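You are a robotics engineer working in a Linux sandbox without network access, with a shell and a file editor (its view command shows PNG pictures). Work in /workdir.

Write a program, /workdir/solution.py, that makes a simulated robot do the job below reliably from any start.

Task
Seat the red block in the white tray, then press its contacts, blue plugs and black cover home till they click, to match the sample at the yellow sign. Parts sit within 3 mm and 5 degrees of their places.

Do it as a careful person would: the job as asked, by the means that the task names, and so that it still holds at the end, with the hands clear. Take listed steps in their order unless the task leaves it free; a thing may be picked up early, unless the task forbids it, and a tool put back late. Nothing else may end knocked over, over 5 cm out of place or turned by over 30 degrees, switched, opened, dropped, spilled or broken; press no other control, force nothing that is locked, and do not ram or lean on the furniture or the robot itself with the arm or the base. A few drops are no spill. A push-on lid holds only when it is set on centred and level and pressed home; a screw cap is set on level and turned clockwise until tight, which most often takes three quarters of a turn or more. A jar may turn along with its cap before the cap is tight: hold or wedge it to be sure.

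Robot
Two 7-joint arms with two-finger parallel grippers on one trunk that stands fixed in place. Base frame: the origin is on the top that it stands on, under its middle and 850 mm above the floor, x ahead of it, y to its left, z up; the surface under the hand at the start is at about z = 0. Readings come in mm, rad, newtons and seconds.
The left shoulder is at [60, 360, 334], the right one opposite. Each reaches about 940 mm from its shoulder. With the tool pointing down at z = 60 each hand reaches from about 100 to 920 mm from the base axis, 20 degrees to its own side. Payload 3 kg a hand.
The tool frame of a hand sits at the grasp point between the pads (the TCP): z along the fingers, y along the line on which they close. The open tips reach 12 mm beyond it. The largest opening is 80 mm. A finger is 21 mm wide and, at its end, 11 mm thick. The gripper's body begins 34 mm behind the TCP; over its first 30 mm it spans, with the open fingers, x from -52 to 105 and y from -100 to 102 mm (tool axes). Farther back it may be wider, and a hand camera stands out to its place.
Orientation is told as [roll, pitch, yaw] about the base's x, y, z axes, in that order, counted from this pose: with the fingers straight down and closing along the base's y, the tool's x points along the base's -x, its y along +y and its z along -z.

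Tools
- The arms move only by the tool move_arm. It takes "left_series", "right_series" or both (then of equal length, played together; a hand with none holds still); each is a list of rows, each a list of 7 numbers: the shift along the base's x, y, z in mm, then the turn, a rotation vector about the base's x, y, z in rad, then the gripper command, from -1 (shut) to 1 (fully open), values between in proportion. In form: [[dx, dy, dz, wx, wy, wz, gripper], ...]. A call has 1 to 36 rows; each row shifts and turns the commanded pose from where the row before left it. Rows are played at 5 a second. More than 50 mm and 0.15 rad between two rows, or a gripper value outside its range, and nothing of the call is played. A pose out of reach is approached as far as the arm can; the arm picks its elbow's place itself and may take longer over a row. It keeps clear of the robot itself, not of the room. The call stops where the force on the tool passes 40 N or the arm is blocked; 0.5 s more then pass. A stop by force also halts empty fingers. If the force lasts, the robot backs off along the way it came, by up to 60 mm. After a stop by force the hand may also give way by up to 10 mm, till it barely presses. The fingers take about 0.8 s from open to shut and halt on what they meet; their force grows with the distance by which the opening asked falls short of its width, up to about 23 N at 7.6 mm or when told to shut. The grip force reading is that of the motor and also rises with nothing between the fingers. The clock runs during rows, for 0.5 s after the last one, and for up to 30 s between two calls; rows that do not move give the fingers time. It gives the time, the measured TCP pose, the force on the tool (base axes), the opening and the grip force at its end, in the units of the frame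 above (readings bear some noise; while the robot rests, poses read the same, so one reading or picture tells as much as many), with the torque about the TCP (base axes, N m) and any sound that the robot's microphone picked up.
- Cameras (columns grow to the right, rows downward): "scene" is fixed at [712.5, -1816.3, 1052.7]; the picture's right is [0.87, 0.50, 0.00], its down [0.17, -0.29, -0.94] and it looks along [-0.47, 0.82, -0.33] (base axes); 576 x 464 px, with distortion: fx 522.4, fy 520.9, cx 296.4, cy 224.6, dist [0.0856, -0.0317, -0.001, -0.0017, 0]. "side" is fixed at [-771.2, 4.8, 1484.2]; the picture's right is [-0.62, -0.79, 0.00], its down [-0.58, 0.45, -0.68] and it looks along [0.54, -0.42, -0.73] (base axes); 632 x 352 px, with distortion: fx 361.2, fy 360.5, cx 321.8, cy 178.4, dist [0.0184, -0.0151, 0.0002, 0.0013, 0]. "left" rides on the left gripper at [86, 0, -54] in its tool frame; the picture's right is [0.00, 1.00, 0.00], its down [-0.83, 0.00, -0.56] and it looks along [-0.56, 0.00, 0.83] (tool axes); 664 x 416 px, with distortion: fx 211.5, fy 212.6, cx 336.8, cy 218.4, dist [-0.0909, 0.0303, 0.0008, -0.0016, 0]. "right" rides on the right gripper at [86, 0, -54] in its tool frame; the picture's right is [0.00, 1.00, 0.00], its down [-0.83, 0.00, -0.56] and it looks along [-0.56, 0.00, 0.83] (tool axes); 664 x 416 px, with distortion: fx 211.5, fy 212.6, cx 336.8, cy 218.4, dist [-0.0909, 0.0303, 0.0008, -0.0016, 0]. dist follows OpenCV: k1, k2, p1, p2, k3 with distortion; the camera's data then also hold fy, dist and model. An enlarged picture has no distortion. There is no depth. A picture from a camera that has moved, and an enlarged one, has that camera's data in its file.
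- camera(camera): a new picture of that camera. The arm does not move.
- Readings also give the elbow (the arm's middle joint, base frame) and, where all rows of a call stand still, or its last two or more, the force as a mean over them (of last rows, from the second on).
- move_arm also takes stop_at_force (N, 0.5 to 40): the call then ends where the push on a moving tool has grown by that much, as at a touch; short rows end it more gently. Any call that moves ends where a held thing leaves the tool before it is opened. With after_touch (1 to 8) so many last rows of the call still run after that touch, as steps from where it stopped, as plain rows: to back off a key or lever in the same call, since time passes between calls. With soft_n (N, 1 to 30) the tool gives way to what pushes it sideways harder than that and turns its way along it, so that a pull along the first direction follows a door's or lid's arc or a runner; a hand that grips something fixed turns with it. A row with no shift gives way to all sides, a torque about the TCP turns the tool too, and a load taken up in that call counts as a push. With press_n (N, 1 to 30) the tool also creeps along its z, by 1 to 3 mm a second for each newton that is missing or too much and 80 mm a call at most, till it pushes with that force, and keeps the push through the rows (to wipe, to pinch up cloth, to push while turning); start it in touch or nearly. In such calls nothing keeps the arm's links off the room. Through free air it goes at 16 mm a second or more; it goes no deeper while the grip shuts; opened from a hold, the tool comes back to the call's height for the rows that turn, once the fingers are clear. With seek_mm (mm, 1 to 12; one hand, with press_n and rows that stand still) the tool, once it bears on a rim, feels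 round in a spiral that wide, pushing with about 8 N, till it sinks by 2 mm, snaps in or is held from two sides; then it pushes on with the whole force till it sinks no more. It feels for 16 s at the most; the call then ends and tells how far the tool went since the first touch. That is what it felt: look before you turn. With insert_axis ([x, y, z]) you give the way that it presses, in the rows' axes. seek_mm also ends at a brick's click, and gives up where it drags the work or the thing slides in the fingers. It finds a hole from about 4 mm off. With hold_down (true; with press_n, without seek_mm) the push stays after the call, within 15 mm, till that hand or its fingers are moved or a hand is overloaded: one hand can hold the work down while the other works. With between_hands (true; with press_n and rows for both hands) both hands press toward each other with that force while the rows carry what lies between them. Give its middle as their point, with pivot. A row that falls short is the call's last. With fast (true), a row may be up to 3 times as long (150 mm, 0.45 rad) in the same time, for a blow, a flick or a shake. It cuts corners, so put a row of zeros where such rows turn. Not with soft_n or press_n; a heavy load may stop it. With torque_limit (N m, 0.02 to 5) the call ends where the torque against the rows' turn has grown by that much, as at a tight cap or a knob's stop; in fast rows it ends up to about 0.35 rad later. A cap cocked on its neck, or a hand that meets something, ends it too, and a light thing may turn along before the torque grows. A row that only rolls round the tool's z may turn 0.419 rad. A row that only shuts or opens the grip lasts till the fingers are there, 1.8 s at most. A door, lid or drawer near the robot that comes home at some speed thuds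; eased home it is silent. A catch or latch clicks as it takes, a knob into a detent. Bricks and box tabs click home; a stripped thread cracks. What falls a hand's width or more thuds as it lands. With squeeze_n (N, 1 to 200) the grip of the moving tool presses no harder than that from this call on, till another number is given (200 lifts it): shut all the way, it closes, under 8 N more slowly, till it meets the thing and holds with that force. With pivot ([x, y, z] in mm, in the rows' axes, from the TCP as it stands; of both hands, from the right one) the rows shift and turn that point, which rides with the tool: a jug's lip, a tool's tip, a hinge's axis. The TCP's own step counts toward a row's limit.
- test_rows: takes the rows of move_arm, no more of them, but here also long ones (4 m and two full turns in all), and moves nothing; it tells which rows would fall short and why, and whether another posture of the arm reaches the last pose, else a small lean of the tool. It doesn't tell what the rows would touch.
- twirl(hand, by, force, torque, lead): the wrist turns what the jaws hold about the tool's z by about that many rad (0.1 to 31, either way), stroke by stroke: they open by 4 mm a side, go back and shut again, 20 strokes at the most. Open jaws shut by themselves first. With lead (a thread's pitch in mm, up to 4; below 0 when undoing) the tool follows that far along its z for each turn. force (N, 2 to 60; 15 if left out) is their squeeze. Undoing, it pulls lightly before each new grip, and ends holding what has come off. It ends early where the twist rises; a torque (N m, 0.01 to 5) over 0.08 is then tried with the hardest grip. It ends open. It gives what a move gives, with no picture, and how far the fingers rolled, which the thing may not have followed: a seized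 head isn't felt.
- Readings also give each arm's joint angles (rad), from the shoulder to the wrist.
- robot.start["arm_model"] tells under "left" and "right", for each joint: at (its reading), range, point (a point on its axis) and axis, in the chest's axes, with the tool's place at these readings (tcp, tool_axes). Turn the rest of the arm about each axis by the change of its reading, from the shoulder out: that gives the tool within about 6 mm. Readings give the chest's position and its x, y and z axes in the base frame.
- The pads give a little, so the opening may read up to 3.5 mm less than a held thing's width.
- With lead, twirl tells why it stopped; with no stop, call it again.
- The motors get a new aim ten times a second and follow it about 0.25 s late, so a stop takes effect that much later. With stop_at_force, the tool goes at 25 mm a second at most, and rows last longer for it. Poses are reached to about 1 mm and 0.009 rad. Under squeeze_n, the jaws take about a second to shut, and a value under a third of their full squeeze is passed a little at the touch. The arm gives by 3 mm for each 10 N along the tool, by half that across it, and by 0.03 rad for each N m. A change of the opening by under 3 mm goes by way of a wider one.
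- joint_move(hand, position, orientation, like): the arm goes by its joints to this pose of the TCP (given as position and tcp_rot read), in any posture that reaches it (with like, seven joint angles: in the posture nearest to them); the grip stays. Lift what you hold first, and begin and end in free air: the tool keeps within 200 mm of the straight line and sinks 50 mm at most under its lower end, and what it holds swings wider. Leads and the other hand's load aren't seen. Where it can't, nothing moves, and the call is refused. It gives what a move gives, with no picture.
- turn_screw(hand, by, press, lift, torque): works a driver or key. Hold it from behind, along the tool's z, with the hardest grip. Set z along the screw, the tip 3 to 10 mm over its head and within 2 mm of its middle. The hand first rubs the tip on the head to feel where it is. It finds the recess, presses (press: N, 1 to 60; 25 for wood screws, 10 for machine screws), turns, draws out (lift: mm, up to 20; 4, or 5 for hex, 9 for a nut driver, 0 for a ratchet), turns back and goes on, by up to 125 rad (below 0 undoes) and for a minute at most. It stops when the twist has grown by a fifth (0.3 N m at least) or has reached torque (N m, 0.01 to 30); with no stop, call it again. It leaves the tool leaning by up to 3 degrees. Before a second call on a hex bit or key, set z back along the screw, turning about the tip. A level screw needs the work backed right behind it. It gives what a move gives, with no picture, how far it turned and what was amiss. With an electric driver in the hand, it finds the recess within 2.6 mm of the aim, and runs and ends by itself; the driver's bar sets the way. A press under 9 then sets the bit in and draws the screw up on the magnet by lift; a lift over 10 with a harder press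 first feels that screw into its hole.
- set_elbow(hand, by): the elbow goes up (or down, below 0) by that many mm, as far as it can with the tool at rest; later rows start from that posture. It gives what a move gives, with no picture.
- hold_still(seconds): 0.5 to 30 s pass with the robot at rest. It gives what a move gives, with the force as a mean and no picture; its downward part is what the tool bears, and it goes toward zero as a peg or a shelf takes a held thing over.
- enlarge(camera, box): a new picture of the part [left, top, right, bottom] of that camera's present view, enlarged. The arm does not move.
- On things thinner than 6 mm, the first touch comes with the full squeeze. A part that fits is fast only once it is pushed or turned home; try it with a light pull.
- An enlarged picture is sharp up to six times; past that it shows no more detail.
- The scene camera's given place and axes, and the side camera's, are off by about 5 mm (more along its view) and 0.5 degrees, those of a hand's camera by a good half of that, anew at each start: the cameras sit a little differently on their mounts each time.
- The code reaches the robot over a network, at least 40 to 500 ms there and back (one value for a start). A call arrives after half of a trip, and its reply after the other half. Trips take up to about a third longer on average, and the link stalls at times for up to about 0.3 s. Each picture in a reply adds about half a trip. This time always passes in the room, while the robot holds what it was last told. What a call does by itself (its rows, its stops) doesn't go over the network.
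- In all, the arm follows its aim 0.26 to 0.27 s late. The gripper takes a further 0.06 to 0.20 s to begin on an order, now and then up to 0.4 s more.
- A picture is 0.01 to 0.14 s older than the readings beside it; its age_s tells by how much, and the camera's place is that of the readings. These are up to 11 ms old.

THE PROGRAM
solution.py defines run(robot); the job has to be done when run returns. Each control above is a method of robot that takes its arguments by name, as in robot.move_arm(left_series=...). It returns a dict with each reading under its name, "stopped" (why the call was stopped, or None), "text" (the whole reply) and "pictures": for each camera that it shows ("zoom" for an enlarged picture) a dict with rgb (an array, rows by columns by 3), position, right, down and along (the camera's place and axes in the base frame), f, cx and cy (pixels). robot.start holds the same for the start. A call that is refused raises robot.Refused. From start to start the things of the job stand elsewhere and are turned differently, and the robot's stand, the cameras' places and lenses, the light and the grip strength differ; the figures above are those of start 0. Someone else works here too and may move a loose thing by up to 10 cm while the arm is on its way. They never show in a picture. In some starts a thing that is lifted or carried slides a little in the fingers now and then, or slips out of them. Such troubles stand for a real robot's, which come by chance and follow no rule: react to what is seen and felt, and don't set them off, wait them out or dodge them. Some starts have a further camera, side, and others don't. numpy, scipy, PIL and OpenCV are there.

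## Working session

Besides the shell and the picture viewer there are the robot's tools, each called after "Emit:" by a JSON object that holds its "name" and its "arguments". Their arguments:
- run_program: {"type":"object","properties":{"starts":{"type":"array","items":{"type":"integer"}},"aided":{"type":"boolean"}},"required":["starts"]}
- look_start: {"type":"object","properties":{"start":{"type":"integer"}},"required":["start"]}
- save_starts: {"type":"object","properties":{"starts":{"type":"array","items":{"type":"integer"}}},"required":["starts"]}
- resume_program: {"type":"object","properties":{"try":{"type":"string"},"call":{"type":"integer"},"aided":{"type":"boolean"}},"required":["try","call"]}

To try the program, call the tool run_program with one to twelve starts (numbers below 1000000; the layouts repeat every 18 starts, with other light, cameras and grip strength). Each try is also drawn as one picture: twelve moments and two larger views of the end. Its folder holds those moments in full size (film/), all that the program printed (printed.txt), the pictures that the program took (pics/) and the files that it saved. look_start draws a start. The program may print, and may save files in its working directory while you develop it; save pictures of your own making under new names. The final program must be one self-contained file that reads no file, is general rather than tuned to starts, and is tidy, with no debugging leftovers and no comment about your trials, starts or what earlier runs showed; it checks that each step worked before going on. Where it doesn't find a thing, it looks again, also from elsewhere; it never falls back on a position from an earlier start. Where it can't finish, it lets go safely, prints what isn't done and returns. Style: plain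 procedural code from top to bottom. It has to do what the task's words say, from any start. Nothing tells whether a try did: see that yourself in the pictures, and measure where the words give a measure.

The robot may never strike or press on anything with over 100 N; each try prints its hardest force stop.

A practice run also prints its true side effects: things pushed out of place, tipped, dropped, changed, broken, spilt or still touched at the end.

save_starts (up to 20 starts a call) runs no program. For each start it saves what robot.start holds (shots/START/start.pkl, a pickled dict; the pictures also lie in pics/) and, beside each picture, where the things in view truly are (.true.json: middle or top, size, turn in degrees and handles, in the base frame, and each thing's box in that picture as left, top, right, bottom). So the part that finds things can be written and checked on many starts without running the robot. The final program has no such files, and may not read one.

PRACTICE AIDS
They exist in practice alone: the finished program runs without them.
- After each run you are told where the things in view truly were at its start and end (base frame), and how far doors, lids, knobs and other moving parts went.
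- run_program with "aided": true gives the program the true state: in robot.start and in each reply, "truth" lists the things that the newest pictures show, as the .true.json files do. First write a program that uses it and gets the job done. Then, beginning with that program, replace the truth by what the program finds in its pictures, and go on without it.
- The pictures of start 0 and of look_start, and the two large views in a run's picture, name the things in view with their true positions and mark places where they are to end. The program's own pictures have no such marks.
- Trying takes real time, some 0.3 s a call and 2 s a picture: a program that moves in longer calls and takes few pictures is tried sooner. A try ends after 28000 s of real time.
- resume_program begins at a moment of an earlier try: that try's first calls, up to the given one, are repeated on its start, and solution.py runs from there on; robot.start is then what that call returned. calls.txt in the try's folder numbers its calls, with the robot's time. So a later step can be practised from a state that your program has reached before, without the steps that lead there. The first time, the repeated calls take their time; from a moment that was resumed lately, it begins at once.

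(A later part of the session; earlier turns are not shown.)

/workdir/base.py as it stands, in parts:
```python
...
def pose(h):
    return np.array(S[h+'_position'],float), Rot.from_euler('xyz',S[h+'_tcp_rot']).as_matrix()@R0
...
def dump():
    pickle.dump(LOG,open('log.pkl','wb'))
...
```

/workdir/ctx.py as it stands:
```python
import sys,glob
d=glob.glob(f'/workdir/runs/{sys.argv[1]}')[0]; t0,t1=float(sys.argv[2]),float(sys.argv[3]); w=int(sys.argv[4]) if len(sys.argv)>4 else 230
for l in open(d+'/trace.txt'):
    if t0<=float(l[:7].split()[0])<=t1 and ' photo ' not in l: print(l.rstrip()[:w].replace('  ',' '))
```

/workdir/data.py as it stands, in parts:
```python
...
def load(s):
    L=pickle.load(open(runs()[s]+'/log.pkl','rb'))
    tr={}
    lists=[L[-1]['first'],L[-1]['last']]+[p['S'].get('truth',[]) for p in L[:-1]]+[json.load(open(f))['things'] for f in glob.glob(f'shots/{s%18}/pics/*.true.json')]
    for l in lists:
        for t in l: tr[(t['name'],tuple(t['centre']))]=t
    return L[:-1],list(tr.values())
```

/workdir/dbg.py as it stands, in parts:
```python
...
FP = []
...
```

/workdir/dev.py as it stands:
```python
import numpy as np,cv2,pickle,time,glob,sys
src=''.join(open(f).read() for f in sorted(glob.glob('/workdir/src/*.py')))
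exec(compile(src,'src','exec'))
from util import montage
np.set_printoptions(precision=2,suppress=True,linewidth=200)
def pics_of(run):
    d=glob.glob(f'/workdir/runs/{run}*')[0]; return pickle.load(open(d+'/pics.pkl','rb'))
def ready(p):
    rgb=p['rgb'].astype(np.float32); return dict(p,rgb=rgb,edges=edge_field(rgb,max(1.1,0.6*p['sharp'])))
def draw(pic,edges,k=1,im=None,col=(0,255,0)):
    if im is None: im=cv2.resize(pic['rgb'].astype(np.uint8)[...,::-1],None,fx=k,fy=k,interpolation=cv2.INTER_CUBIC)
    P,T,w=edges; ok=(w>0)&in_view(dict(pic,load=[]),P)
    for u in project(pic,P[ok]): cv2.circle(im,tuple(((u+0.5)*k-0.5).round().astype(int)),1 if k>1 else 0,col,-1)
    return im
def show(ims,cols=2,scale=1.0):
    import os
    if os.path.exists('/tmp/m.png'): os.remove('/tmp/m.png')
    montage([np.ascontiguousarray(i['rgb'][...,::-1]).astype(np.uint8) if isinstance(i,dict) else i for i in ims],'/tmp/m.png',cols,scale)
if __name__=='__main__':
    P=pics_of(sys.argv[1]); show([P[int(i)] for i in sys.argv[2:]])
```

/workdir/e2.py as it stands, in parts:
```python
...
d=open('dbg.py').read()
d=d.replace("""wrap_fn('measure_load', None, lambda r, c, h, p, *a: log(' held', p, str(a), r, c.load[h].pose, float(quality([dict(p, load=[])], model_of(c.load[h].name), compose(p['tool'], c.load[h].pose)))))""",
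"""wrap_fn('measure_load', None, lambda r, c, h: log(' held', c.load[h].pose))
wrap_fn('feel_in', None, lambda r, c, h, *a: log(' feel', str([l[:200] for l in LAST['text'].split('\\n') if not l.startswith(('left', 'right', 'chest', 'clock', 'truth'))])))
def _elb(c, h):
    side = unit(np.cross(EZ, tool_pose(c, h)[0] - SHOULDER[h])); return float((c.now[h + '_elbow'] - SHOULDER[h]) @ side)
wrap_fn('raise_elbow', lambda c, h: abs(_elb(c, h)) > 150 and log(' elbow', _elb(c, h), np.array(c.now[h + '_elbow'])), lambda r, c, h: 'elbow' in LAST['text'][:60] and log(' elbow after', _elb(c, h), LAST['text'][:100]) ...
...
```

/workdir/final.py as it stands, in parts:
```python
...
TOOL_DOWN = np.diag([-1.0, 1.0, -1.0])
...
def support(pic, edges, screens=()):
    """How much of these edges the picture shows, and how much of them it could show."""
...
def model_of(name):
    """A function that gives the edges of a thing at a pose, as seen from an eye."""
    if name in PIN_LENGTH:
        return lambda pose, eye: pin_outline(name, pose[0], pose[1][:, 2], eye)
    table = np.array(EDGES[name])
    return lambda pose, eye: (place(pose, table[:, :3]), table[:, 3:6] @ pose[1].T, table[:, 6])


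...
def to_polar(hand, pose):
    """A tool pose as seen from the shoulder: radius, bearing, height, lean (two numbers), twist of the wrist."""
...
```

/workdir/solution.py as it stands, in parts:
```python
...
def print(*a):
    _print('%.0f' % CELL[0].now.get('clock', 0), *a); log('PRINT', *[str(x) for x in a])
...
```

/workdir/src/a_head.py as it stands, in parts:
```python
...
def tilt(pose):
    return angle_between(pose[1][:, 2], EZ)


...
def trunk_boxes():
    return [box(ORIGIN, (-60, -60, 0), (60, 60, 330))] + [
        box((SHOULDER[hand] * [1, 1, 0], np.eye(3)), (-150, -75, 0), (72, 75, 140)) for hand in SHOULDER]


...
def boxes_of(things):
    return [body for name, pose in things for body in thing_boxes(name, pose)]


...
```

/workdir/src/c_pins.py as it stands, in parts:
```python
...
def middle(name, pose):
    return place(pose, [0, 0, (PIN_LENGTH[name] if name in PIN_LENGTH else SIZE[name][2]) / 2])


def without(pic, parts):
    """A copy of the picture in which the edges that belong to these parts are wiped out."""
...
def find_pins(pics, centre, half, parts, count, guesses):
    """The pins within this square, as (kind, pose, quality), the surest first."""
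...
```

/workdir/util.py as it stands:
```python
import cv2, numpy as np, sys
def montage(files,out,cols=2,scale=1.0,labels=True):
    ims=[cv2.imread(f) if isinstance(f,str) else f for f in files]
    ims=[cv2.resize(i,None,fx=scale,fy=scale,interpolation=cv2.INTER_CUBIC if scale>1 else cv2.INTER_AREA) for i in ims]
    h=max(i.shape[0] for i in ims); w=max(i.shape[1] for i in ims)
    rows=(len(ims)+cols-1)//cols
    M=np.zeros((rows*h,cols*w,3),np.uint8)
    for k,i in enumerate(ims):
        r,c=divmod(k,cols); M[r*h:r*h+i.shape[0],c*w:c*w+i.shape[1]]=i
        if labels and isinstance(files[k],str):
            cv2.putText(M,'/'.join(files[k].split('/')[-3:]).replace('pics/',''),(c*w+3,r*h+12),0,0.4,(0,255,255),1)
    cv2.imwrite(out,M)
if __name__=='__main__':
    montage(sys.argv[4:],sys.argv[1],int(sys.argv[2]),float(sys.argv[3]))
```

View /tmp/m.png

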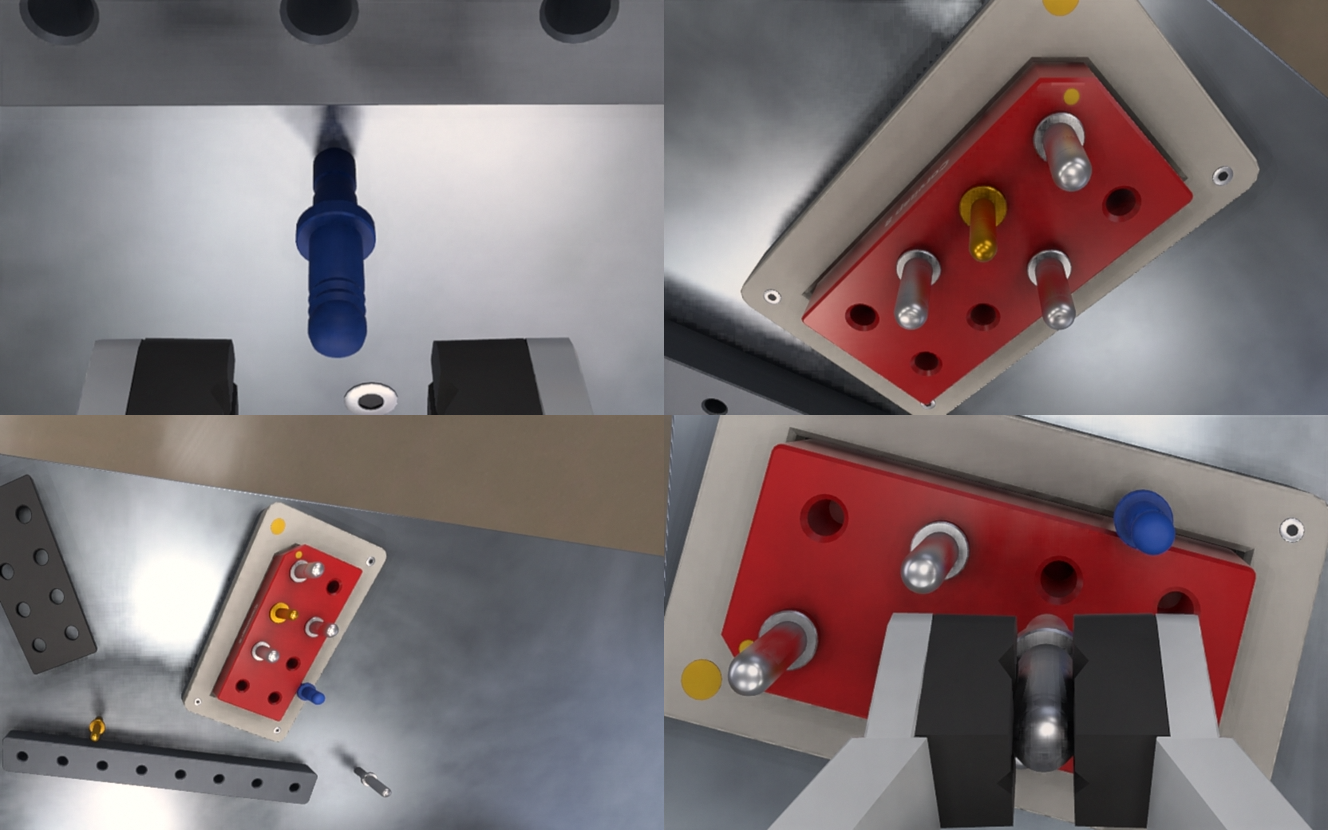

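```bash
cd /workdir && f(){ python3 ctx.py $1 $2 $3 210 | sed 's/ e-\?[0-9]* \[[^]]*\]//; s/real.*//' | grep -v "find_part\|elbow\|find_pins" | awk '!/ play / || /stopped|heard/' | cut -c1-200; }; f 022_start203 80 300; echo; f 022_start200 392 440;  echo; f 022_start206 395 470; echo; f 022_start205 100 150
```

```text
 81.0 grasp block <573.4 -86.3 -0.1|4.3 0.0 -0.0> [right,<531.5 -89.5 22.4|4.3 0.0 -0.0>] 68
 85.4 closed <-41.9 -0.0 23.2|-0.0 0.3 0.0> 49.70
 90.8 base pic14 <464.9 61.8 -1.0|132.0 0.0 0.0> 0.93
 92.4 held <-43.5 0.3 22.5|0.3 0.1 -0.1>
 94.8 lower -0.05
 96.3  play r 8 7.0 <494.2 29.7 45.1|132.4 -0.2 -0.2> err [-0.2 -0.1 11.4] F [ 0.7 0.5 -1.9] w 49.70 ['stopped in row 4 (right hand): the force on the tool changed by as muc']
 96.3 lower 8.65
 97.6  play r 7 9.0 <494.1 29.7 43.9|132.4 0.1 -0.2> err [-0.3 -0.1 11. ] F [-0.9 -0.7 -2. ] w 49.70 ['stopped in row 4 (right hand): the force on the tool changed by as muc']
 97.6 lower 7.45
 115.8  play r 2 <493.2 27.8 37.6|136.3 -0.2 -0.1> err [-0.9 -1.9 -6.3] F [ 0. -0.2 -1.6] w 49.70 ['the right tool went since the first touch: [-0.7, -1.7, 0.2]', 'stopped in row 2 
 115.8 feel ['the right tool went since the first touch: [-0.7, -1.7, 0.2]', 'stopped in row 2 (right hand): it sank and bears again, or is held from two sides; the commanded pose is now the measured 
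 121.4 best_part [pic16,pic17] block None None
 121.4 PRINT block: it does not sit flat in the tray
 121.4 == seat_block 
 121.4 == search_patch [464.9 61.8 14. ] 
 129.4 best_part [pic18,pic19,pic20] block None None
 129.4 propped [pic18,pic19,pic20] block <461.4 58.1 14.3|136.1 -0.2 0.2> 0.90
 162.5 best_part [pic21,pic22] block <461.6 58.0 15.0|136.2 -0.0 0.0> 0.91
 162.5 PRINT block: there is no room to take it
 162.5 == seat_block 
 183.5 best_part [pic23,pic24] block <461.7 58.4 14.6|136.2 -0.1 -0.0> 0.92
 183.5 PRINT block: there is no room to take it
 183.5 == seat_block 
 202.3 best_part [pic25,pic26] block <461.7 58.5 14.6|136.2 -0.2 -0.1> 0.91
 202.3 PRINT block: there is no room to take it
 202.3 == seat_block 
 219.3 best_part [pic27,pic28] block <461.7 58.3 14.8|136.2 -0.1 0.1> 0.91
 228.7 grasp block <461.7 58.3 14.8|136.2 -0.1 0.1> [right,<461.8 58.4 37.3|136.2 -0.1 0.1>] 68
 232.6 closed <-0.3 0.0 22.7|0.0 0.1 0.0> 50.10
 235.4 base pic30 <461.2 58.5 -1.0|136.3 0.0 -0.0> 0.91
 237.3 held <0.2 0.4 22.3|0.0 0.1 0.2>
 239.7 lower -0.10
 241.3  play r 8 7.0 <461.1 59.1 44.7|136.2 0.0 0.0> err [-0.4 0.1 11.2] F [ 0.7 0. -1. ] w 50.10 ['stopped in row 5 (right hand): the force on the tool changed by as muc']
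 241.3 lower 8.40
 243.3  play r 7 9.0 <461.3 58.9 37.1|136.2 0.1 0.1> err [-0.2 -0.1 4.4] F [-0.3 0.2 0.1] w 50.10 ['stopped in row 7 (right hand): the force on the tool changed by as muc']
 243.3 lower 0.80
 248.9 best_part [pic32,pic33] block <461.4 58.9 14.6|136.1 0.2 -0.3> 0.84
 248.9 == clear_cover 
 254.6 best_part [pic34,pic35] cover <341.8 138.6 -1.0|55.6 0.0 -0.0> 0.88
 265.7 grasp cover <341.8 138.6 -1.0|55.6 0.0 -0.0> [right,<355.3 158.4 16.0|55.6 0.0 -0.0>] 68
 265.7 PRINT moving the cover aside: it is no longer where it was
 265.7 == clear_cover 
 265.7 == seat_pin 0 silver 
 265.7 == search_patch [341.8 138.6 -1. ] 
 268.8  noway r <469.7 173.1 200.5|53.6 30.0 0.0> strain 1.05 n6 every row is in reach
 270.9  noway r <317.6 276.1 202.2|53.6 27.9 -0.0> strain 1.06 n5 every row is in reach
 295.9 grasp silver <436.8 -12.7 -0.0|-0.0 1.3 -1.0> [right,<437.4 -12.3 33.9|45.0 -0.0 -0.0>] 22
 299.1 closed <-0.0 -0.0 32.3|0.0 -0.0 0.0> 6.80

 410.1  play r 6 3.5 <183.5 78.6 37.0|60.1 -24.1 -0.1> err [0.8 0.1 2.2] F [-0.2 0.5 0.4] w 6.20 ['stopped in row 6 (right hand): the force on the tool changed by as muc']
 411.3 PRINT blue pin 5: its hole is out of reach with this grip
 411.3 == seat_pin 4 blue 
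 411.3 == search_patch [183.4 78.2  0.5] 
 411.3  noway r <129.3 210.8 212.2|47.0 18.0 -0.0> strain 0.56 n10 right hand would fall short: row 4, 9, 10 (row 4: the arm can't take that pose from this posture; short by 22.0 mm and 0.105 rad; no 
 411.3  noway r <324.6 38.4 210.0|47.0 20.0 -0.0> strain 0.36 n10 right hand would fall short: row 3 (row 3: joint 3 at its end (1 is at the shoulder); short by 9.0 mm and 0.035 rad; another posture o
 418.6  noway r <136.3 152.9 224.3|47.0 8.3 -0.0> strain 0.53 n5 right hand would fall short: row 3, 4, 5 (row 3: the arm would meet the other arm; short by 6.0 mm and 0.017 rad; no clear posture reac

 400.4 grasp cover <351.0 221.3 -0.1|122.5 0.0 0.0> [right,<368.7 193.5 16.9|122.5 0.0 0.0>] 68
 405.5 closed <-32.0 -0.0 16.6|-0.0 0.2 -0.0> 49.90
 408.6 PRINT cover: it slipped out of the fingers
 408.6 == seat_cover 
 408.6 == search_patch [441.4 113.4 96.6] 
 435.8 best_part [pic58,pic59] cover <356.7 193.7 -0.3|113.7 -0.0 0.0> 0.88
 445.1 grasp cover <356.7 193.7 -0.3|113.7 -0.0 0.0> [right,<366.4 171.7 16.7|113.7 -0.0 0.0>] 68
 450.1 closed <-25.0 0.0 15.6|-0.0 -0.3 0.0> 49.50
 457.0 base pic61 <499.0 71.6 14.8|133.9 -0.0 -0.0> 0.86
 460.9 held <-25.8 -0.2 15.7|-0.7 -0.3 0.3>
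 462.8 lower 0.82
 466.3 lower 1.12

 101.2 best_part [pic16,pic17] block <524.4 -22.8 14.8|122.4 0.0 -0.4> 0.85
 101.2 == clear_cover 
 106.7 best_part [pic18,pic19] cover <354.4 130.2 -0.6|74.5 0.0 -0.0> 0.87
 115.4 grasp cover <354.4 130.2 -0.6|74.5 0.0 -0.0> [right,<365.6 170.7 20.9|74.5 0.0 -0.0>] 68
 115.4 PRINT moving the cover aside: it is no longer where it was
 115.4 == clear_cover 
 115.4 == seat_pin 0 silver 
 115.4 == search_patch [354.4 130.2 -0.6] 
 141.6 grasp silver <457.5 -191.9 0.3|-0.0 0.9 -1.1> [right,<457.9 -191.4 34.3|15.0 0.0 -0.0>] 22
 145.0 closed <0.1 -0.0 33.1|-0.0 0.1 0.0> 6.90
 147.6 base pic27 <523.9 -22.9 14.3|122.5 -0.0 -0.0> 0.81
 150.0 lower 0.54
```

```bash
cd /workdir && grep "cover" runs/022_start203/trace.txt | grep "find_part\|grasp" | cut -c1-150; grep "cover" runs/022_start205/trace.txt | grep "find_part\|grasp" | cut -c1-150; python3 ctx.py 022_start200 380 410 260 | sed 's/err \[[^]]*\]//; s/real.*//; s/left hand would fall short//; s/right hand would fall short//' | awk '!/noway/ || (++n%5==1)' | cut -c1-230; python3 - <<'EOF'
from dev import *
A=pics_of('022_start203');B=pics_of('022_start205')
ims=[]
for P,i in ((A,36),(B,20)):
    p=ready(P[i]); pose=P[i-1]['state']['parts']['cover']; ims.append(draw(p,model_of('cover')(pose,None)))
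show(ims,2)
EOF
```

```text
  34.5  find_part [pic5,pic6,pic7,pic8] cover <341.2 138.5 -0.4|55.6 0.0 -0.0> 0.84
 265.7  grasp cover <341.8 138.6 -1.0|55.6 0.0 -0.0> [right,<355.3 158.4 16.0|55.6 0.0 -0.0>] 68
 272.6  find_part [pic37,pic38,pic39] cover <330.2 173.5 -0.6|59.7 0.0 0.0> 0.84
 530.6  grasp cover <330.3 173.6 -0.7|59.7 0.0 0.0> [right,<336.4 184.0 16.3|59.7 0.0 0.0>] 68
  35.6  find_part [pic5,pic6,pic7,pic8] cover <354.5 130.5 -0.8|74.5 0.0 -0.0> 0.83
 115.4  grasp cover <354.4 130.2 -0.6|74.5 0.0 -0.0> [right,<365.6 170.7 20.9|74.5 0.0 -0.0>] 68
 122.2  find_part [pic21,pic22,pic23] cover <384.4 129.2 -0.5|71.1 0.0 0.0> 0.80
 332.3  find_part [pic52,pic53,pic54,pic55] cover <384.5 129.4 -0.6|71.0 0.0 -0.0> 0.81
 410.2  grasp cover <384.3 129.1 -0.6|71.0 0.0 -0.0> [right,<392.1 151.8 16.4|71.0 0.0 -0.0>] 68
 383.9  play r 6 <182.9 78.8 66.5|60.1 -24.0 -0.1>  F [0.2 0.2 0.5] w 22.00 e109 [  4. -159. 582.]
 383.9 grasp blue <183.3 77.8 0.1|0.0 -0.8 -0.6> [right,<182.9 78.0 36.9|60.0 -24.0 0.0>] 22
 386.5  play r 4 4.0 <183.1 78.4 36.8|60.1 -24.1 -0.1>  F [ 0.2 -0.1 -0.5] w 22.00 e137 [ -20. -139. 559.]
 387.8  play r 1 <183.1 78.2 36.9|60.2 -24.1 -0.1>  F [0. 0. 0.8] w 6.30 e137 [ -20. -139. 559.]
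 387.8 closed <15.3 0.0 33.2|0.0 24.1 -0.0> 6.30
 387.8  noway r <438.2 84.3 115.3|35.8 -24.1 0.0> strain 0.40 n15 : row 7, 9, 11 (row 7: joint 3, 5 at its end (1 is at the shoulder); short by 37.0 mm and 0.052 rad; another posture of the arm reaches the last pose)
 387.8  noway r <438.0 84.5 115.3|65.8 -24.1 0.0> strain 0.21 n15 : row 5, 6, 7, 8, 9, 10, 11 (row 5: joint 3, 5 at its end (1 is at the shoulder); short by 13.0 mm and 0.017 rad; another posture of the arm reaches the last pose)
 387.8  noway r <438.3 84.1 115.3|-9.2 -24.1 0.0> strain 0.74 n19 : row 12, 13, 14, 15 (row 12: joint 3, 5, 6 at its end (1 is at the shoulder); short by 18.0 mm and 0.087 rad; another posture of the arm reaches the last pose)
 387.8  noway r <437.5 84.1 115.3|-174.2 -24.1 -0.0> strain 0.64 n27 : row 5, 6, 7, 8, 9, 10, 11, 12, 13, 14, 15, 16, 17, 18, 19, 20, 21, 22, 23 (row 5: joint 3, 5 at its end (1 is at the shoulder); short by 8.0 mm and 0.07 rad; a
 387.8 == put_down right 
 406.4  play r 7 <182.2 78.7 51.3|60.2 -24.1 -0.1>  F [0. 0.1 0.1] w 6.20 e138 [ -24. -148. 568.]
 407.8 elbow 138.31 -> 116.38 [ -0.9 -145.1 572.1] None
```

View /tmp/m.png

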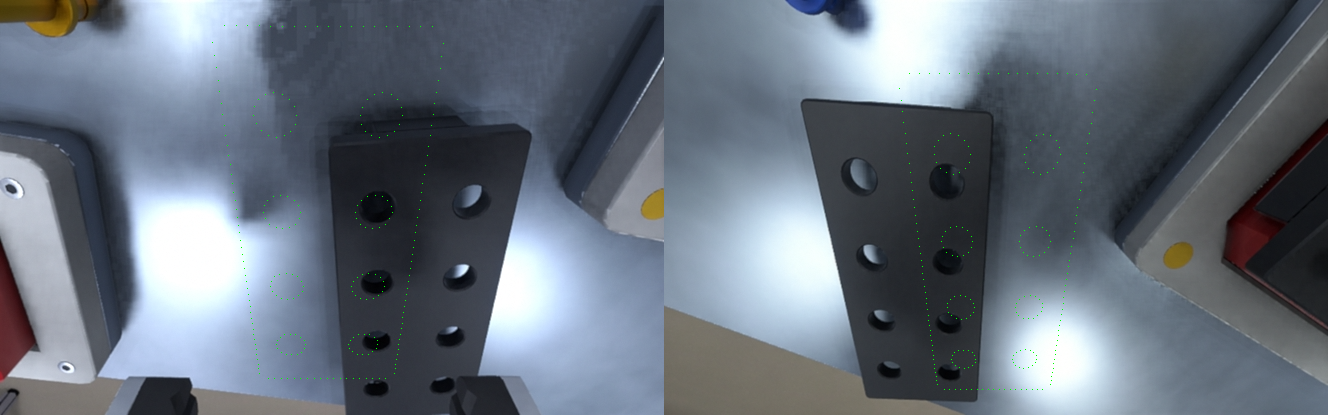

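```bash
cd /workdir && awk '$2>=386 && $2<=389' runs/022_start200/calls.txt | head -5; awk '$2>=393 && $2<=397' runs/021_start14/calls.txt | head -3; cat > x7.py <<'EOF'

def run(robot):
    np.set_printoptions(precision=2, suppress=True, linewidth=200)
    r = robot.start
    print([k for k in r if 'joint' in k])
    key = [k for k in r if 'joint' in k and 'right' in k][0]
    print(r['right_position'], r['right_tcp_rot'], r[key], r['right_elbow'])
    print([ (j['range']) for j in r['arm_model']['right']['joints']] if 'arm_model' in r and 'joints' in r['arm_model']['right'] else str(r.get('arm_model'))[:600])
    r = robot.move_arm(right_series=[[0,0,40,0,0,0,-1]]*4)
    print(r['right_position'], r['right_tcp_rot'], r[key], r['right_elbow'], r['stopped'])
    q = r[key]; pose = np.array(r['right_position']), Rotation.from_euler('xyz', r['right_tcp_rot']).as_matrix() @ TOOL_DOWN
    pol = to_polar('right', pose)
    like = [np.radians(pol[1]), q[1]*np.cos(q[2]), 0, q[3], 0, q[5], -np.radians(pol[5]+45)]
    print('like', np.array(like))
    t=r['clock']
    try:
        r = robot.joint_move(hand='right', position=list(r['right_position']), orientation=list(r['right_tcp_rot']), like=[float(v) for v in like])
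        print(r['clock']-t, r['right_position'], r['right_tcp_rot'], r[key], r['right_elbow'], r['right_width'], r['text'][:300])
    except robot.Refused as e: print('refused', e)
EOF
cat final.py x7.py > solution.py
```

```text
221 386.5 s move_arm
222 387.8 s move_arm
264 396.0 s move_arm
```

Emit:
{"name": "resume_program", "arguments": {"try": "022_start200", "call": 222, "aided": true}}

```text
start 200: the program ran to its end; ended at 385 s after 2 calls; force stops 0; side effects: cb blue7 is still touched; picture: runs/023_start200/film.png
truly, at the start (base frame, mm): white tray middle [450.0, 45.0, 12.0], turned -54.0 degrees; red block middle [592.0, -177.0, 12.0], turned -95.0 degrees; silver contact middle [528.0, -90.0, 21.0], turned -160.0 degrees; gold contact middle [356.0, -89.0, 21.0], turned 135.0 degrees; silver contact middle [364.0, 23.0, 21.0], turned 28.0 degrees; blue plug middle [183.0, 77.0, 19.0], turned -86.0 degrees; silver contact middle [447.0, -168.0, 21.0], turned -50.0 degrees; silver contact middle [407.0, -145.0, 21.0], turned -12.0 degrees; black cover middle [336.0, 127.0, 10.0], turned -133.0 degrees; hopper lid middle [539.0, -470.0, 140.0], turned to -0.0 degrees (shut 0.0, open 112.0); contact rack middle [357.0, -25.0, 10.0], turned 135.0 degrees; backlight button middle [653.0, -455.0, 34.0], slid to -0.0 (shut 0.0, open 4.0); straight pin middle [430.0, -572.0, 110.0], turned 72.0 degrees; straight pin middle [423.0, -571.0, 110.0], turned 73.0 degrees; straight pin middle [434.0, -581.0, 110.0], turned -177.0 degrees; straight pin middle [434.0, -584.0, 110.0], turned -180.0 degrees
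truly, at the end (base frame, mm): white tray middle [450.0, 45.0, 12.0], turned -54.0 degrees; red block middle [450.0, 45.0, 27.0], turned -54.0 degrees; silver contact middle [418.0, 69.0, 44.0], turned -140.0 degrees; gold contact middle [432.0, 48.0, 44.0], turned -159.0 degrees; silver contact middle [467.0, 43.0, 44.0], turned -24.0 degrees; blue plug middle [462.0, 8.0, 42.0], turned -170.0 degrees; blue plug middle [184.0, 78.0, 181.0], turned -86.0 degrees; silver contact middle [447.0, 28.0, 44.0], turned 11.0 degrees; silver contact middle [453.0, 63.0, 44.0], turned -74.0 degrees; gold contact middle [482.0, 22.0, 45.0], turned -102.0 degrees; black cover middle [591.0, -176.0, 10.0], turned -165.0 degrees; contact rack middle [357.0, -25.0, 10.0], turned 135.0 degrees; pressed parts dish middle [-18.0, 194.0, 4.0], turned 135.0 degrees; flared pin middle [-37.0, 192.0, 3.0], turned -105.0 degrees
truly, parts that move: hopper lid turns from 0 (shut) to 112 (open) degrees: -0 at the start, -0 to -0 on the way, -0 at the end; backlight button slides from 0 (shut) to 4 (open) mm: -0 at the start, -0 to -0 on the way, -0 at the end
['left_joint angles', 'right_joint angles', "right joints allow a turn about the tool's z of"]
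[183.2, 77.7, 37.4] [0.0, -0.419, 1.049] [0.614, 0.49, 0.518, 2.419, -2.122, 0.269, 2.07] [210.7, -204.3, 579.7]
{'left': {'at': [0.13422, -0.05201, 0.08587, 2.1286, 0.00506, 1.06483, 0.21747], 'range': [[-2.86234, 2.86234], [-1.72788, 1.72788], [-2.86234, 2.86234], [0.10472, 3.03687], [-2.86234, 2.86234], [-0.57596, 3.12414], [-3.64774, 2.07694]], 'point': [[60.0, 360.0, 0.0], [60.0, 360.0, 0.0], [43.7, 362.2, 315.6], [124.1, 344.2, 319.9], [491.0, 262.6, 205.9], [491.0, 262.6, 205.9], [576.9, 243.6, 98.9]], 'axis': [[0.0, 0.0, -1.0], [0.1339, 0.991, 0.0], [0.0516, -0.007, -0.9986], [0.2184, 0.9759, 0.0045], [-0.8541, 0.1889, 0.4846], [0.216, 0.9764, 0.0], [0.0, 0.0, 1.0]], 'slides': [False, False, Fals
[183.8, 78.3, 199.7] [0.0, -0.42, 1.049] [0.855, -0.136, 0.401, 2.772, -0.389, 0.091, 0.597] [55.5, -312.9, 657.8] None
like [ 1.3  -0.13  0.    2.77  0.    0.09  0.25]
1.099999999999966 [184.1, 78.4, 199.1] [0.0, -0.419, 1.049] [0.855, -0.134, 0.401, 2.772, -0.391, 0.091, 0.597] [54.7, -313.4, 656.6] 6.5 clock: 384.4
left_position: [564.8, 566.6, 421.4]
left_tcp_rot: [-0.004, 0.0, -0.4]
left_contact_force: [-0.3, 0.4, -0.1]
left_ft_torque: [-0.02, 0.01, 0.02]
left_width: 79.7
left_grip_force: 0.1
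left_joint angles: [-0.145, -0.054, -0.239, 1.899, -0.01, 1.297, -0.78]
left_elbow: [119.6, 387.4, 653.6
```

```bash
cd /workdir && cat > x7.py <<'EOF'

def run(robot):
    np.set_printoptions(precision=2, suppress=True, linewidth=200)
    key='right_joint angles'
    def show(n,r): print(n, r['clock'], r['right_position'], np.array(r['right_tcp_rot']), np.array(r[key]), r['right_elbow'], r['stopped'])
    def plain(r,dz=0,dx=0):
        q = r[key]; pose = np.array(r['right_position'])+[dx,0,dz], Rotation.from_euler('xyz', r['right_tcp_rot']).as_matrix() @ TOOL_DOWN
        pol = to_polar('right', pose)
        like = [np.radians(pol[1]), q[1]*np.cos(q[2]), 0, q[3], 0, q[5], -np.radians(pol[5]+45)]
        try:
            r = robot.joint_move(hand='right', position=[float(v) for v in pose[0]], orientation=list(r['right_tcp_rot']), like=[float(v) for v in like])
            print('  like',np.array(like)); show('  plain',r)
        except robot.Refused as e: print('refused', e)
        return r
    r = robot.move_arm(left_series=[[0,40,10,0,0,0,1]]*8, right_series=[[-15,20,-15,0,0,0.08,1]]*8); show('moved',r)
    r = robot.set_elbow(hand='right', by=-120); show('down',r)
    r = plain(r); 
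    r = plain(r,30)
    r = robot.set_elbow(hand='right', by=-120); show('down',r)
    r = robot.move_arm(right_series=[[-20,0,15,0,0,0.0,1]]*8); show('moved',r)
    r = robot.move_arm(right_series=[[20,0,-15,0,0,0.0,1]]*8); show('moved',r)
    r = plain(r,10)
    r = robot.joint_move(hand='right', position=[float(v) for v in np.array(r['right_position'])+[0,0,20]], orientation=list(r['right_tcp_rot']), like=[-2.3,-0.3,2.8,2.2,0,1,0]); show('wound',r)
    r = robot.set_elbow(hand='right', by=150); show('up',r)
    r = plain(r)
    r = plain(r,20)
EOF
cat final.py x7.py > solution.py
```

```text
(no output)
```

Emit:
{"name": "run_program", "arguments": {"starts": [2], "aided": true}}

```text
start 2: the program ran to its end; ended at 36 s after 12 calls; force stops 0; side effects: none; picture: runs/024_start2/film.png
truly, at the start (base frame, mm): white tray middle [450.0, 45.0, 12.0], turned -54.0 degrees; red block middle [592.0, -177.0, 12.0], turned -95.0 degrees; silver contact middle [528.0, -90.0, 21.0], turned -160.0 degrees; gold contact middle [356.0, -89.0, 21.0], turned 135.0 degrees; silver contact middle [364.0, 23.0, 21.0], turned 28.0 degrees; blue plug middle [211.0, -24.0, 19.0], turned -158.0 degrees; blue plug middle [183.0, 77.0, 19.0], turned -86.0 degrees; silver contact middle [447.0, -168.0, 21.0], turned -50.0 degrees; silver contact middle [407.0, -145.0, 21.0], turned -12.0 degrees; gold contact middle [277.0, -85.0, 21.0], turned 133.0 degrees; black cover middle [336.0, 127.0, 10.0], turned -133.0 degrees; hopper lid middle [539.0, -470.0, 140.0], turned to -0.0 degrees (shut 0.0, open 112.0); backlight button middle [653.0, -455.0, 34.0], slid to -0.0 (shut 0.0, open 4.0); contact rack middle [357.0, -25.0, 10.0], turned 135.0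 degrees
truly, at the end (base frame, mm): white tray middle [450.0, 45.0, 12.0], turned -54.0 degrees; red block middle [592.0, -177.0, 12.0], turned -95.0 degrees; silver contact middle [528.0, -90.0, 21.0], turned -160.0 degrees; gold contact middle [356.0, -89.0, 21.0], turned 135.0 degrees; silver contact middle [364.0, 23.0, 21.0], turned 28.0 degrees; blue plug middle [211.0, -24.0, 19.0], turned -158.0 degrees; blue plug middle [183.0, 77.0, 19.0], turned -86.0 degrees; silver contact middle [447.0, -168.0, 21.0], turned -50.0 degrees; silver contact middle [407.0, -145.0, 21.0], turned -12.0 degrees; gold contact middle [277.0, -85.0, 21.0], turned 133.0 degrees; black cover middle [336.0, 127.0, 10.0], turned -133.0 degrees; contact rack middle [357.0, -25.0, 10.0], turned 135.0 degrees; hopper lid middle [539.0, -470.0, 140.0], turned to -0.0 degrees (shut 0.0, open 112.0)
truly, parts that move: hopper lid turns from 0 (shut) to 112 (open) degrees: -0 at the start, -0 to -0 on the way, -0 at the end; backlight button slides from 0 (shut) to 4 (open) mm: -0 at the start, -0 to -0 on the way, -0 at the end
moved 3.2 [469.5, -44.5, 136.5] [-0.    0.    0.64] [ 0.38  0.24  0.27  2.34 -0.12  0.58  0.1 ] [195.0, -283.0, 620.8] None
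down 5.8 [469.8, -44.7, 136.0] [-0.    0.    0.64] [-0.67  0.94  1.36  2.24 -1.15  1.04  0.75] [319.0, -460.4, 506.3] None
  like [0.66 0.2  0.   2.24 0.   1.04 0.02]
  plain 10.1 [469.9, -44.8, 136.2] [0.   0.   0.64] [ 1.03  0.25 -0.36  2.34  0.16  0.58 -0.1 ] [164.1, -244.1, 619.4] None
  like [0.66 0.23 0.   2.34 0.   0.58 0.02]
  plain 11.8 [470.2, -45.0, 166.4] [ 0.01 -0.    0.64] [ 0.7   0.17 -0.04  2.34  0.02  0.64 -0.  ] [162.6, -280.2, 630.9] None
down 14.9 [469.8, -44.5, 166.5] [0.   0.   0.64] [ 2.03  0.93 -1.44  2.24  1.1   1.1  -0.7 ] [18.4, -91.3, 515.9] None
moved 17.5 [309.4, -45.2, 286.4] [ 0.   -0.    0.64] [ 2.74  1.05 -2.    2.52  0.94  1.37 -0.47] [-147.5, -191.5, 519.4] None
moved 20.2 [469.2, -44.1, 165.0] [0.   0.   0.64] [ 2.02  0.91 -1.43  2.24  1.09  1.08 -0.69] [22.0, -94.9, 520.9] None
  like [0.66 0.13 0.   2.24 0.   1.08 0.02]
  plain 23.6 [469.6, -43.8, 175.2] [0.   0.   0.64] [ 0.93  0.15 -0.27  2.33  0.07  0.67 -0.03] [152.5, -269.7, 635.0] None
wound 28.9 [469.8, -43.7, 195.3] [-0.    0.    0.64] [-1.74 -0.15  2.4   2.32  0.15  0.72 -0.09] [133.6, -262.6, 639.1] None
up 30.1 [469.7, -43.6, 195.5] [-0.    0.    0.64] [-1.74 -0.15  2.4   2.32  0.15  0.72 -0.09] [133.6, -262.6, 639.1] None
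  like [0.66 0.11 0.   2.32 0.   0.72 0.02]
  plain 35.0 [470.0, -43.6, 195.3] [0.   0.   0.64] [ 0.58  0.11  0.08  2.32 -0.01  0.71  0.02] [155.8, -291.9, 638.6] None
  like [0.66 0.11 0.   2.32 0.   0.71 0.01]
  plain 36.2 [469.6, -43.7, 215.3] [0.   0.   0.64] [ 0.58  0.07  0.08  2.31 -0.01  0.76  0.02] [145.6, -297.9, 643.0] None
```

```bash
cd /workdir && cat > t20.py <<'EOF'
from dev import *
import re,os
from multiprocessing import Pool
def reals(d):
    out=[];L=open(d+'/trace.txt').read().split('\n');last=None
    for l in L:
        m=re.match(r'\s*([\d.]+)\s+grasp (silver|gold|blue) <(\S+) (\S+) (\S+)\|(\S+) (\S+) (\S+)>',l)
        if m:
            R=Rotation.from_euler('ZYX',[float(v) for v in m.group(6,7,8)],degrees=True).as_matrix()
            ax=R[:,2]; foot=np.array([float(v) for v in m.group(3,4,5)])
            last=(float(m[1]),m[2],foot,abs(float(m[7]))+abs(float(m[8]))>45)
        elif ' grasp ' in l: last=None
        if ' closed ' in l and last: out.append(last); last=None
    return out
def job(d):
    P=pickle.load(open(d+'/pics.pkl','rb')); FP=pickle.load(open(d+'/fp.pkl','rb')); R=reals(d); rows=[]
    for t,ids,c,half,parts,n,g in FP:
        if t>570 or half>100 and t>60: continue
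        pics=[ready(P[i]) for i in ids]; w=[without(p,parts) for p in pics]; taken=boxes_of(parts.items())+trunk_boxes()
        found=find_pins(pics,c,half,parts,n,g)
        for k,pose,q in found:
            if q<0.2: continue
            dist=min([np.linalg.norm((r[2]-pose[0])[:2]) for r in R if r[0]>t-1]+[999])
            sw=np.array([support(p,model_of(k)(pose,p['pose'][0]),taken) for p in w]); sa=np.array([support(p,model_of(k)(pose,p['pose'][0]),taken) for p in pics])
            near=min([np.linalg.norm(middle(k,pose)-middle(*o[:2])) for o in found if o[2]>q]+[999])
            rows.append(dict(run=d[-3:],t=t,half=half,kind=k,q=q,dist=dist,pos=middle(k,pose),tilt=tilt(pose),sw=sw,sa=sa,near=near,ids=ids))
    return rows
if __name__=='__main__':
    with Pool(2) as p: rows=sum(p.map(job,sorted(glob.glob('runs/022_*'))),[])
    pickle.dump(rows,open('/tmp/rows.pkl','wb'))
EOF
time python3 t20.py; cat > t21.py <<'EOF'
import pickle,numpy as np
np.set_printoptions(precision=2,suppress=True,linewidth=200)
rows=pickle.load(open('/tmp/rows.pkl','rb'))
def line(r): return '%s t%3.0f h%d %s q%.2f d%.0f near%.0f %s tilt%.0f frac%.2f per%s all%.2f'%(r['run'],r['t'],r['half'],r['kind'][0],r['q'],r['dist'],r['near'],r['pos'].round(),r['tilt'],r['sw'][:,1].sum()/r['sa'][:,1].sum(),r['sw'][:,0]/(r['sw'][:,1]+2),r['sa'][:,0].sum()/(r['sa'][:,1].sum()+5))
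for name,sel in (('close',lambda r:r['half']<100),('far',lambda r:r['half']>100)):
    a=[r for r in rows if sel(r)]; real=[r for r in a if r['dist']<6]; gh=[r for r in a if r['dist']>=6]
    print(name,len(real),len(gh),'real q',np.percentile([r['q'] for r in real],[0,5,25,50]),'ghost>.33',sum(r['q']>.33 for r in gh),'>.26',sum(r['q']>.26 for r in gh))
    for r in sorted(real,key=lambda r:r['q'])[:7]: print(' R',line(r))
    for r in sorted(gh,key=lambda r:-r['q'])[:22]: print(' G',line(r))
EOF
python3 t21.py
```

```text
close 117 151 real q [0.21 0.43 0.55 0.66] ghost>.33 38 >.26 68
 R 203 t343 h40 s q0.21 d1 near44 [ 391. -148.    5.] tilt92 frac1.00 per[0.53 0.02] all0.27
 R 200 t339 h40 s q0.21 d3 near25 [224. -36.   2.] tilt97 frac1.00 per[0.25 0.16] all0.21
 R 202 t564 h40 s q0.26 d0 near11 [206. -92.  22.] tilt1 frac0.98 per[0.18 0.09] all0.13
 R 204 t137 h40 s q0.40 d0 near999 [ 433. -179.   21.] tilt1 frac1.00 per[0.41 0.4 ] all0.40
 R 213 t176 h40 s q0.43 d0 near999 [391. -59.  25.] tilt1 frac0.48 per[0.54 0.31] all0.57
 R 204 t 70 h62 s q0.43 d1 near999 [518. -56.  20.] tilt1 frac1.00 per[0.46 0.43] all0.43
 R 208 t176 h40 s q0.43 d0 near999 [ 327. -111.   20.] tilt1 frac1.00 per[0.5  0.38] all0.43
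 G 202 t538 h40 b q0.84 d12 near999 [194. -91.  19.] tilt1 frac0.95 per[0.85 0.84] all0.84
 G 202 t564 h40 b q0.83 d11 near999 [195. -91.  20.] tilt1 frac1.00 per[0.86 0.83] all0.83
 G 203 t219 h62 s q0.47 d31 near999 [448.  13.  29.] tilt10 frac0.17 per[0.57 0.41] all0.12
 G 205 t300 h40 s q0.46 d23 near23 [387.  70.  24.] tilt1 frac0.17 per[0.57 0.  ] all0.31
 G 203 t162 h62 s q0.45 d37 near999 [400.  68.  20.] tilt1 frac0.32 per[0.36 0.42] all0.13
 G 203 t184 h62 s q0.45 d36 near999 [402.  67.  20.] tilt3 frac0.24 per[0.44 0.5 ] all0.14
 G 203 t 71 h62 s q0.45 d188 near999 [ 596. -114.   30.] tilt2 frac0.20 per[0.5  0.33] all0.10
 G 203 t162 h62 s q0.44 d30 near22 [414.  53.  28.] tilt4 frac0.17 per[0.51 0.  ] all0.09
 G 203 t219 h62 s q0.44 d36 near72 [402.  67.  21.] tilt1 frac0.24 per[0.4  0.49] all0.15
 G 203 t 71 h62 s q0.44 d175 near16 [ 580. -113.   30.] tilt2 frac0.11 per[0.58 0.  ] all0.00
 G 203 t202 h62 s q0.44 d35 near999 [425.  42.  29.] tilt2 frac0.13 per[0.59 0.  ] all0.10
 G 212 t275 h40 s q0.43 d40 near40 [414.  29.  21.] tilt2 frac0.14 per[0.54 0.27] all0.07
 G 203 t184 h62 s q0.42 d30 near71 [448.  13.  29.] tilt4 frac0.18 per[0.59 0.24] all0.10
 G 204 t 70 h62 s q0.42 d58 near57 [ 534. -109.   29.] tilt3 frac0.19 per[0.   0.51] all0.06
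 G 203 t219 h62 s q0.42 d31 near24 [416.  50.  29.] tilt3 frac0.11 per[0.  0.6] all0.14
 G 206 t 82 h62 s q0.41 d44 near47 [ 593. -112.   30.] tilt3 frac0.28 per[0.49 0.  ] all0.10
 G 203 t202 h62 s q0.41 d30 near37 [448.  13.  29.] tilt8 frac0.22 per[0.25 0.61] all0.15
 G 203 t162 h62 s q0.41 d34 near15 [425.  42.  28.] tilt2 frac0.15 per[0.5  0.24] all0.08
 G 212 t386 h62 s q0.41 d999 near999 [278. 169.  28.] tilt2 frac0.17 per[0.5 0. ] all0.04
 G 203 t184 h62 s q0.41 d31 near16 [410.  56.  29.] tilt3 frac0.15 per[0.   0.54] all0.15
 G 201 t393 h62 s q0.40 d999 near999 [ 576. -165.   25.] tilt1 frac0.29 per[0.47 0.28] all0.12
 G 203 t162 h62 s q0.40 d29 near47 [455.   7.  21.] tilt5 frac0.28 per[0.21 0.61] all0.20
far 88 17 real q [0.31 0.35 0.42 0.52] ghost>.33 0 >.26 2
 R 199 t 40 h290 s q0.31 d1 near64 [ 379. -123.   20.] tilt1 frac1.00 per[0.36 0.28 0.35 0.17] all0.31
 R 205 t 36 h290 s q0.32 d1 near74 [ 406. -138.   21.] tilt2 frac1.00 per[0.39 0.44 0.2  0.27] all0.32
 R 204 t 34 h290 s q0.33 d1 near71 [244. -96.  20.] tilt2 frac1.00 per[0.19 0.38 0.36 0.39] all0.33
 R 200 t 39 h290 s q0.34 d0 near112 [364.  23.  21.] tilt1 frac1.00 per[0.52 0.29 0.22 0.34] all0.34
 R 199 t 40 h290 s q0.35 d1 near54 [310. -27.  20.] tilt1 frac1.00 per[0.33 0.29 0.4  0.35] all0.35
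 R 199 t 40 h290 s q0.35 d2 near155 [ 435. -155.   21.] tilt1 frac1.00 per[0.37 0.29 0.37 0.27] all0.35
 R 203 t 34 h290 s q0.35 d1 near64 [437. -12.  20.] tilt1 frac1.00 per[0.3  0.34 0.34 0.42] all0.35
 G 204 t 34 h290 s q0.27 d17 near17 [175.  95.  21.] tilt1 frac1.00 per[0.25 0.4  0.29 0.14] all0.27
 G 200 t 39 h290 s q0.27 d26 near26 [203.  60.  21.] tilt2 frac1.00 per[0.08 0.44 0.34 0.18] all0.27
 G 213 t 41 h290 s q0.25 d10 near12 [236.  66.  22.] tilt2 frac1.00 per[0.03 0.1  0.2  0.51] all0.24
 G 204 t 34 h290 b q0.25 d30 near18 [154. 115.   5.] tilt94 frac0.94 per[0.1  0.59 0.37 0.4 ] all0.37
 G 201 t 37 h290 s q0.23 d29 near29 [ 398. -133.   21.] tilt2 frac1.00 per[0.55 0.07 0.09 0.1 ] all0.23
 G 201 t 37 h290 s q0.23 d30 near30 [352. 174.  25.] tilt1 frac0.64 per[-0.15  0.42 -0.12  0.49] all0.23
 G 208 t 38 h290 s q0.23 d10 near10 [396.  51.  21.] tilt1 frac1.00 per[0.04 0.11 0.61 0.02] all0.20
 G 199 t 40 h290 s q0.23 d14 near13 [225. -57.  21.] tilt3 frac1.00 per[ 0.57  0.12 -0.1   0.17] all0.23
 G 201 t 37 h290 s q0.22 d12 near12 [234. -29.  21.] tilt1 frac1.00 per[0.28 0.13 0.05 0.37] all0.23
 G 213 t 41 h290 s q0.22 d42 near42 [330. 138.  25.] tilt1 frac0.47 per[-0.12  0.31  0.14  0.3 ] all0.15
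 G 199 t 40 h290 s q0.22 d24 near23 [ 427. -133.   21.] tilt3 frac0.97 per[0.5  0.08 0.09 0.07] all0.21
 G 200 t 39 h290 s q0.22 d11 near11 [222. -24.  21.] tilt4 frac1.00 per[0.1  0.05 0.04 0.57] all0.22
 G 212 t 42 h290 s q0.21 d12 near12 [231.   1.  21.] tilt4 frac1.00 per[ 0.44  0.13 -0.04  0.25] all0.23
 G 213 t 41 h290 s q0.21 d26 near18 [246.  52.  21.] tilt1 frac0.97 per[-0.09  0.51  0.1   0.12] all0.20
 G 205 t 36 h290 s q0.21 d41 near41 [ 449. -152.   21.] tilt3 frac0.93 per[0.41 0.11 0.15 0.08] all0.21
 G 208 t 38 h290 s q0.21 d12 near11 [434.  68.  21.] tilt1 frac1.00 per[0.05 0.42 0.21 0.01] all0.21
 G 208 t 38 h290 s q0.21 d11 near11 [407.  43.  22.] tilt3 frac1.00 per[-0.03  0.55  0.12 -0.01] all0.21
real	5m30.126s
user	10m19.984s
sys	0m27.421s
```

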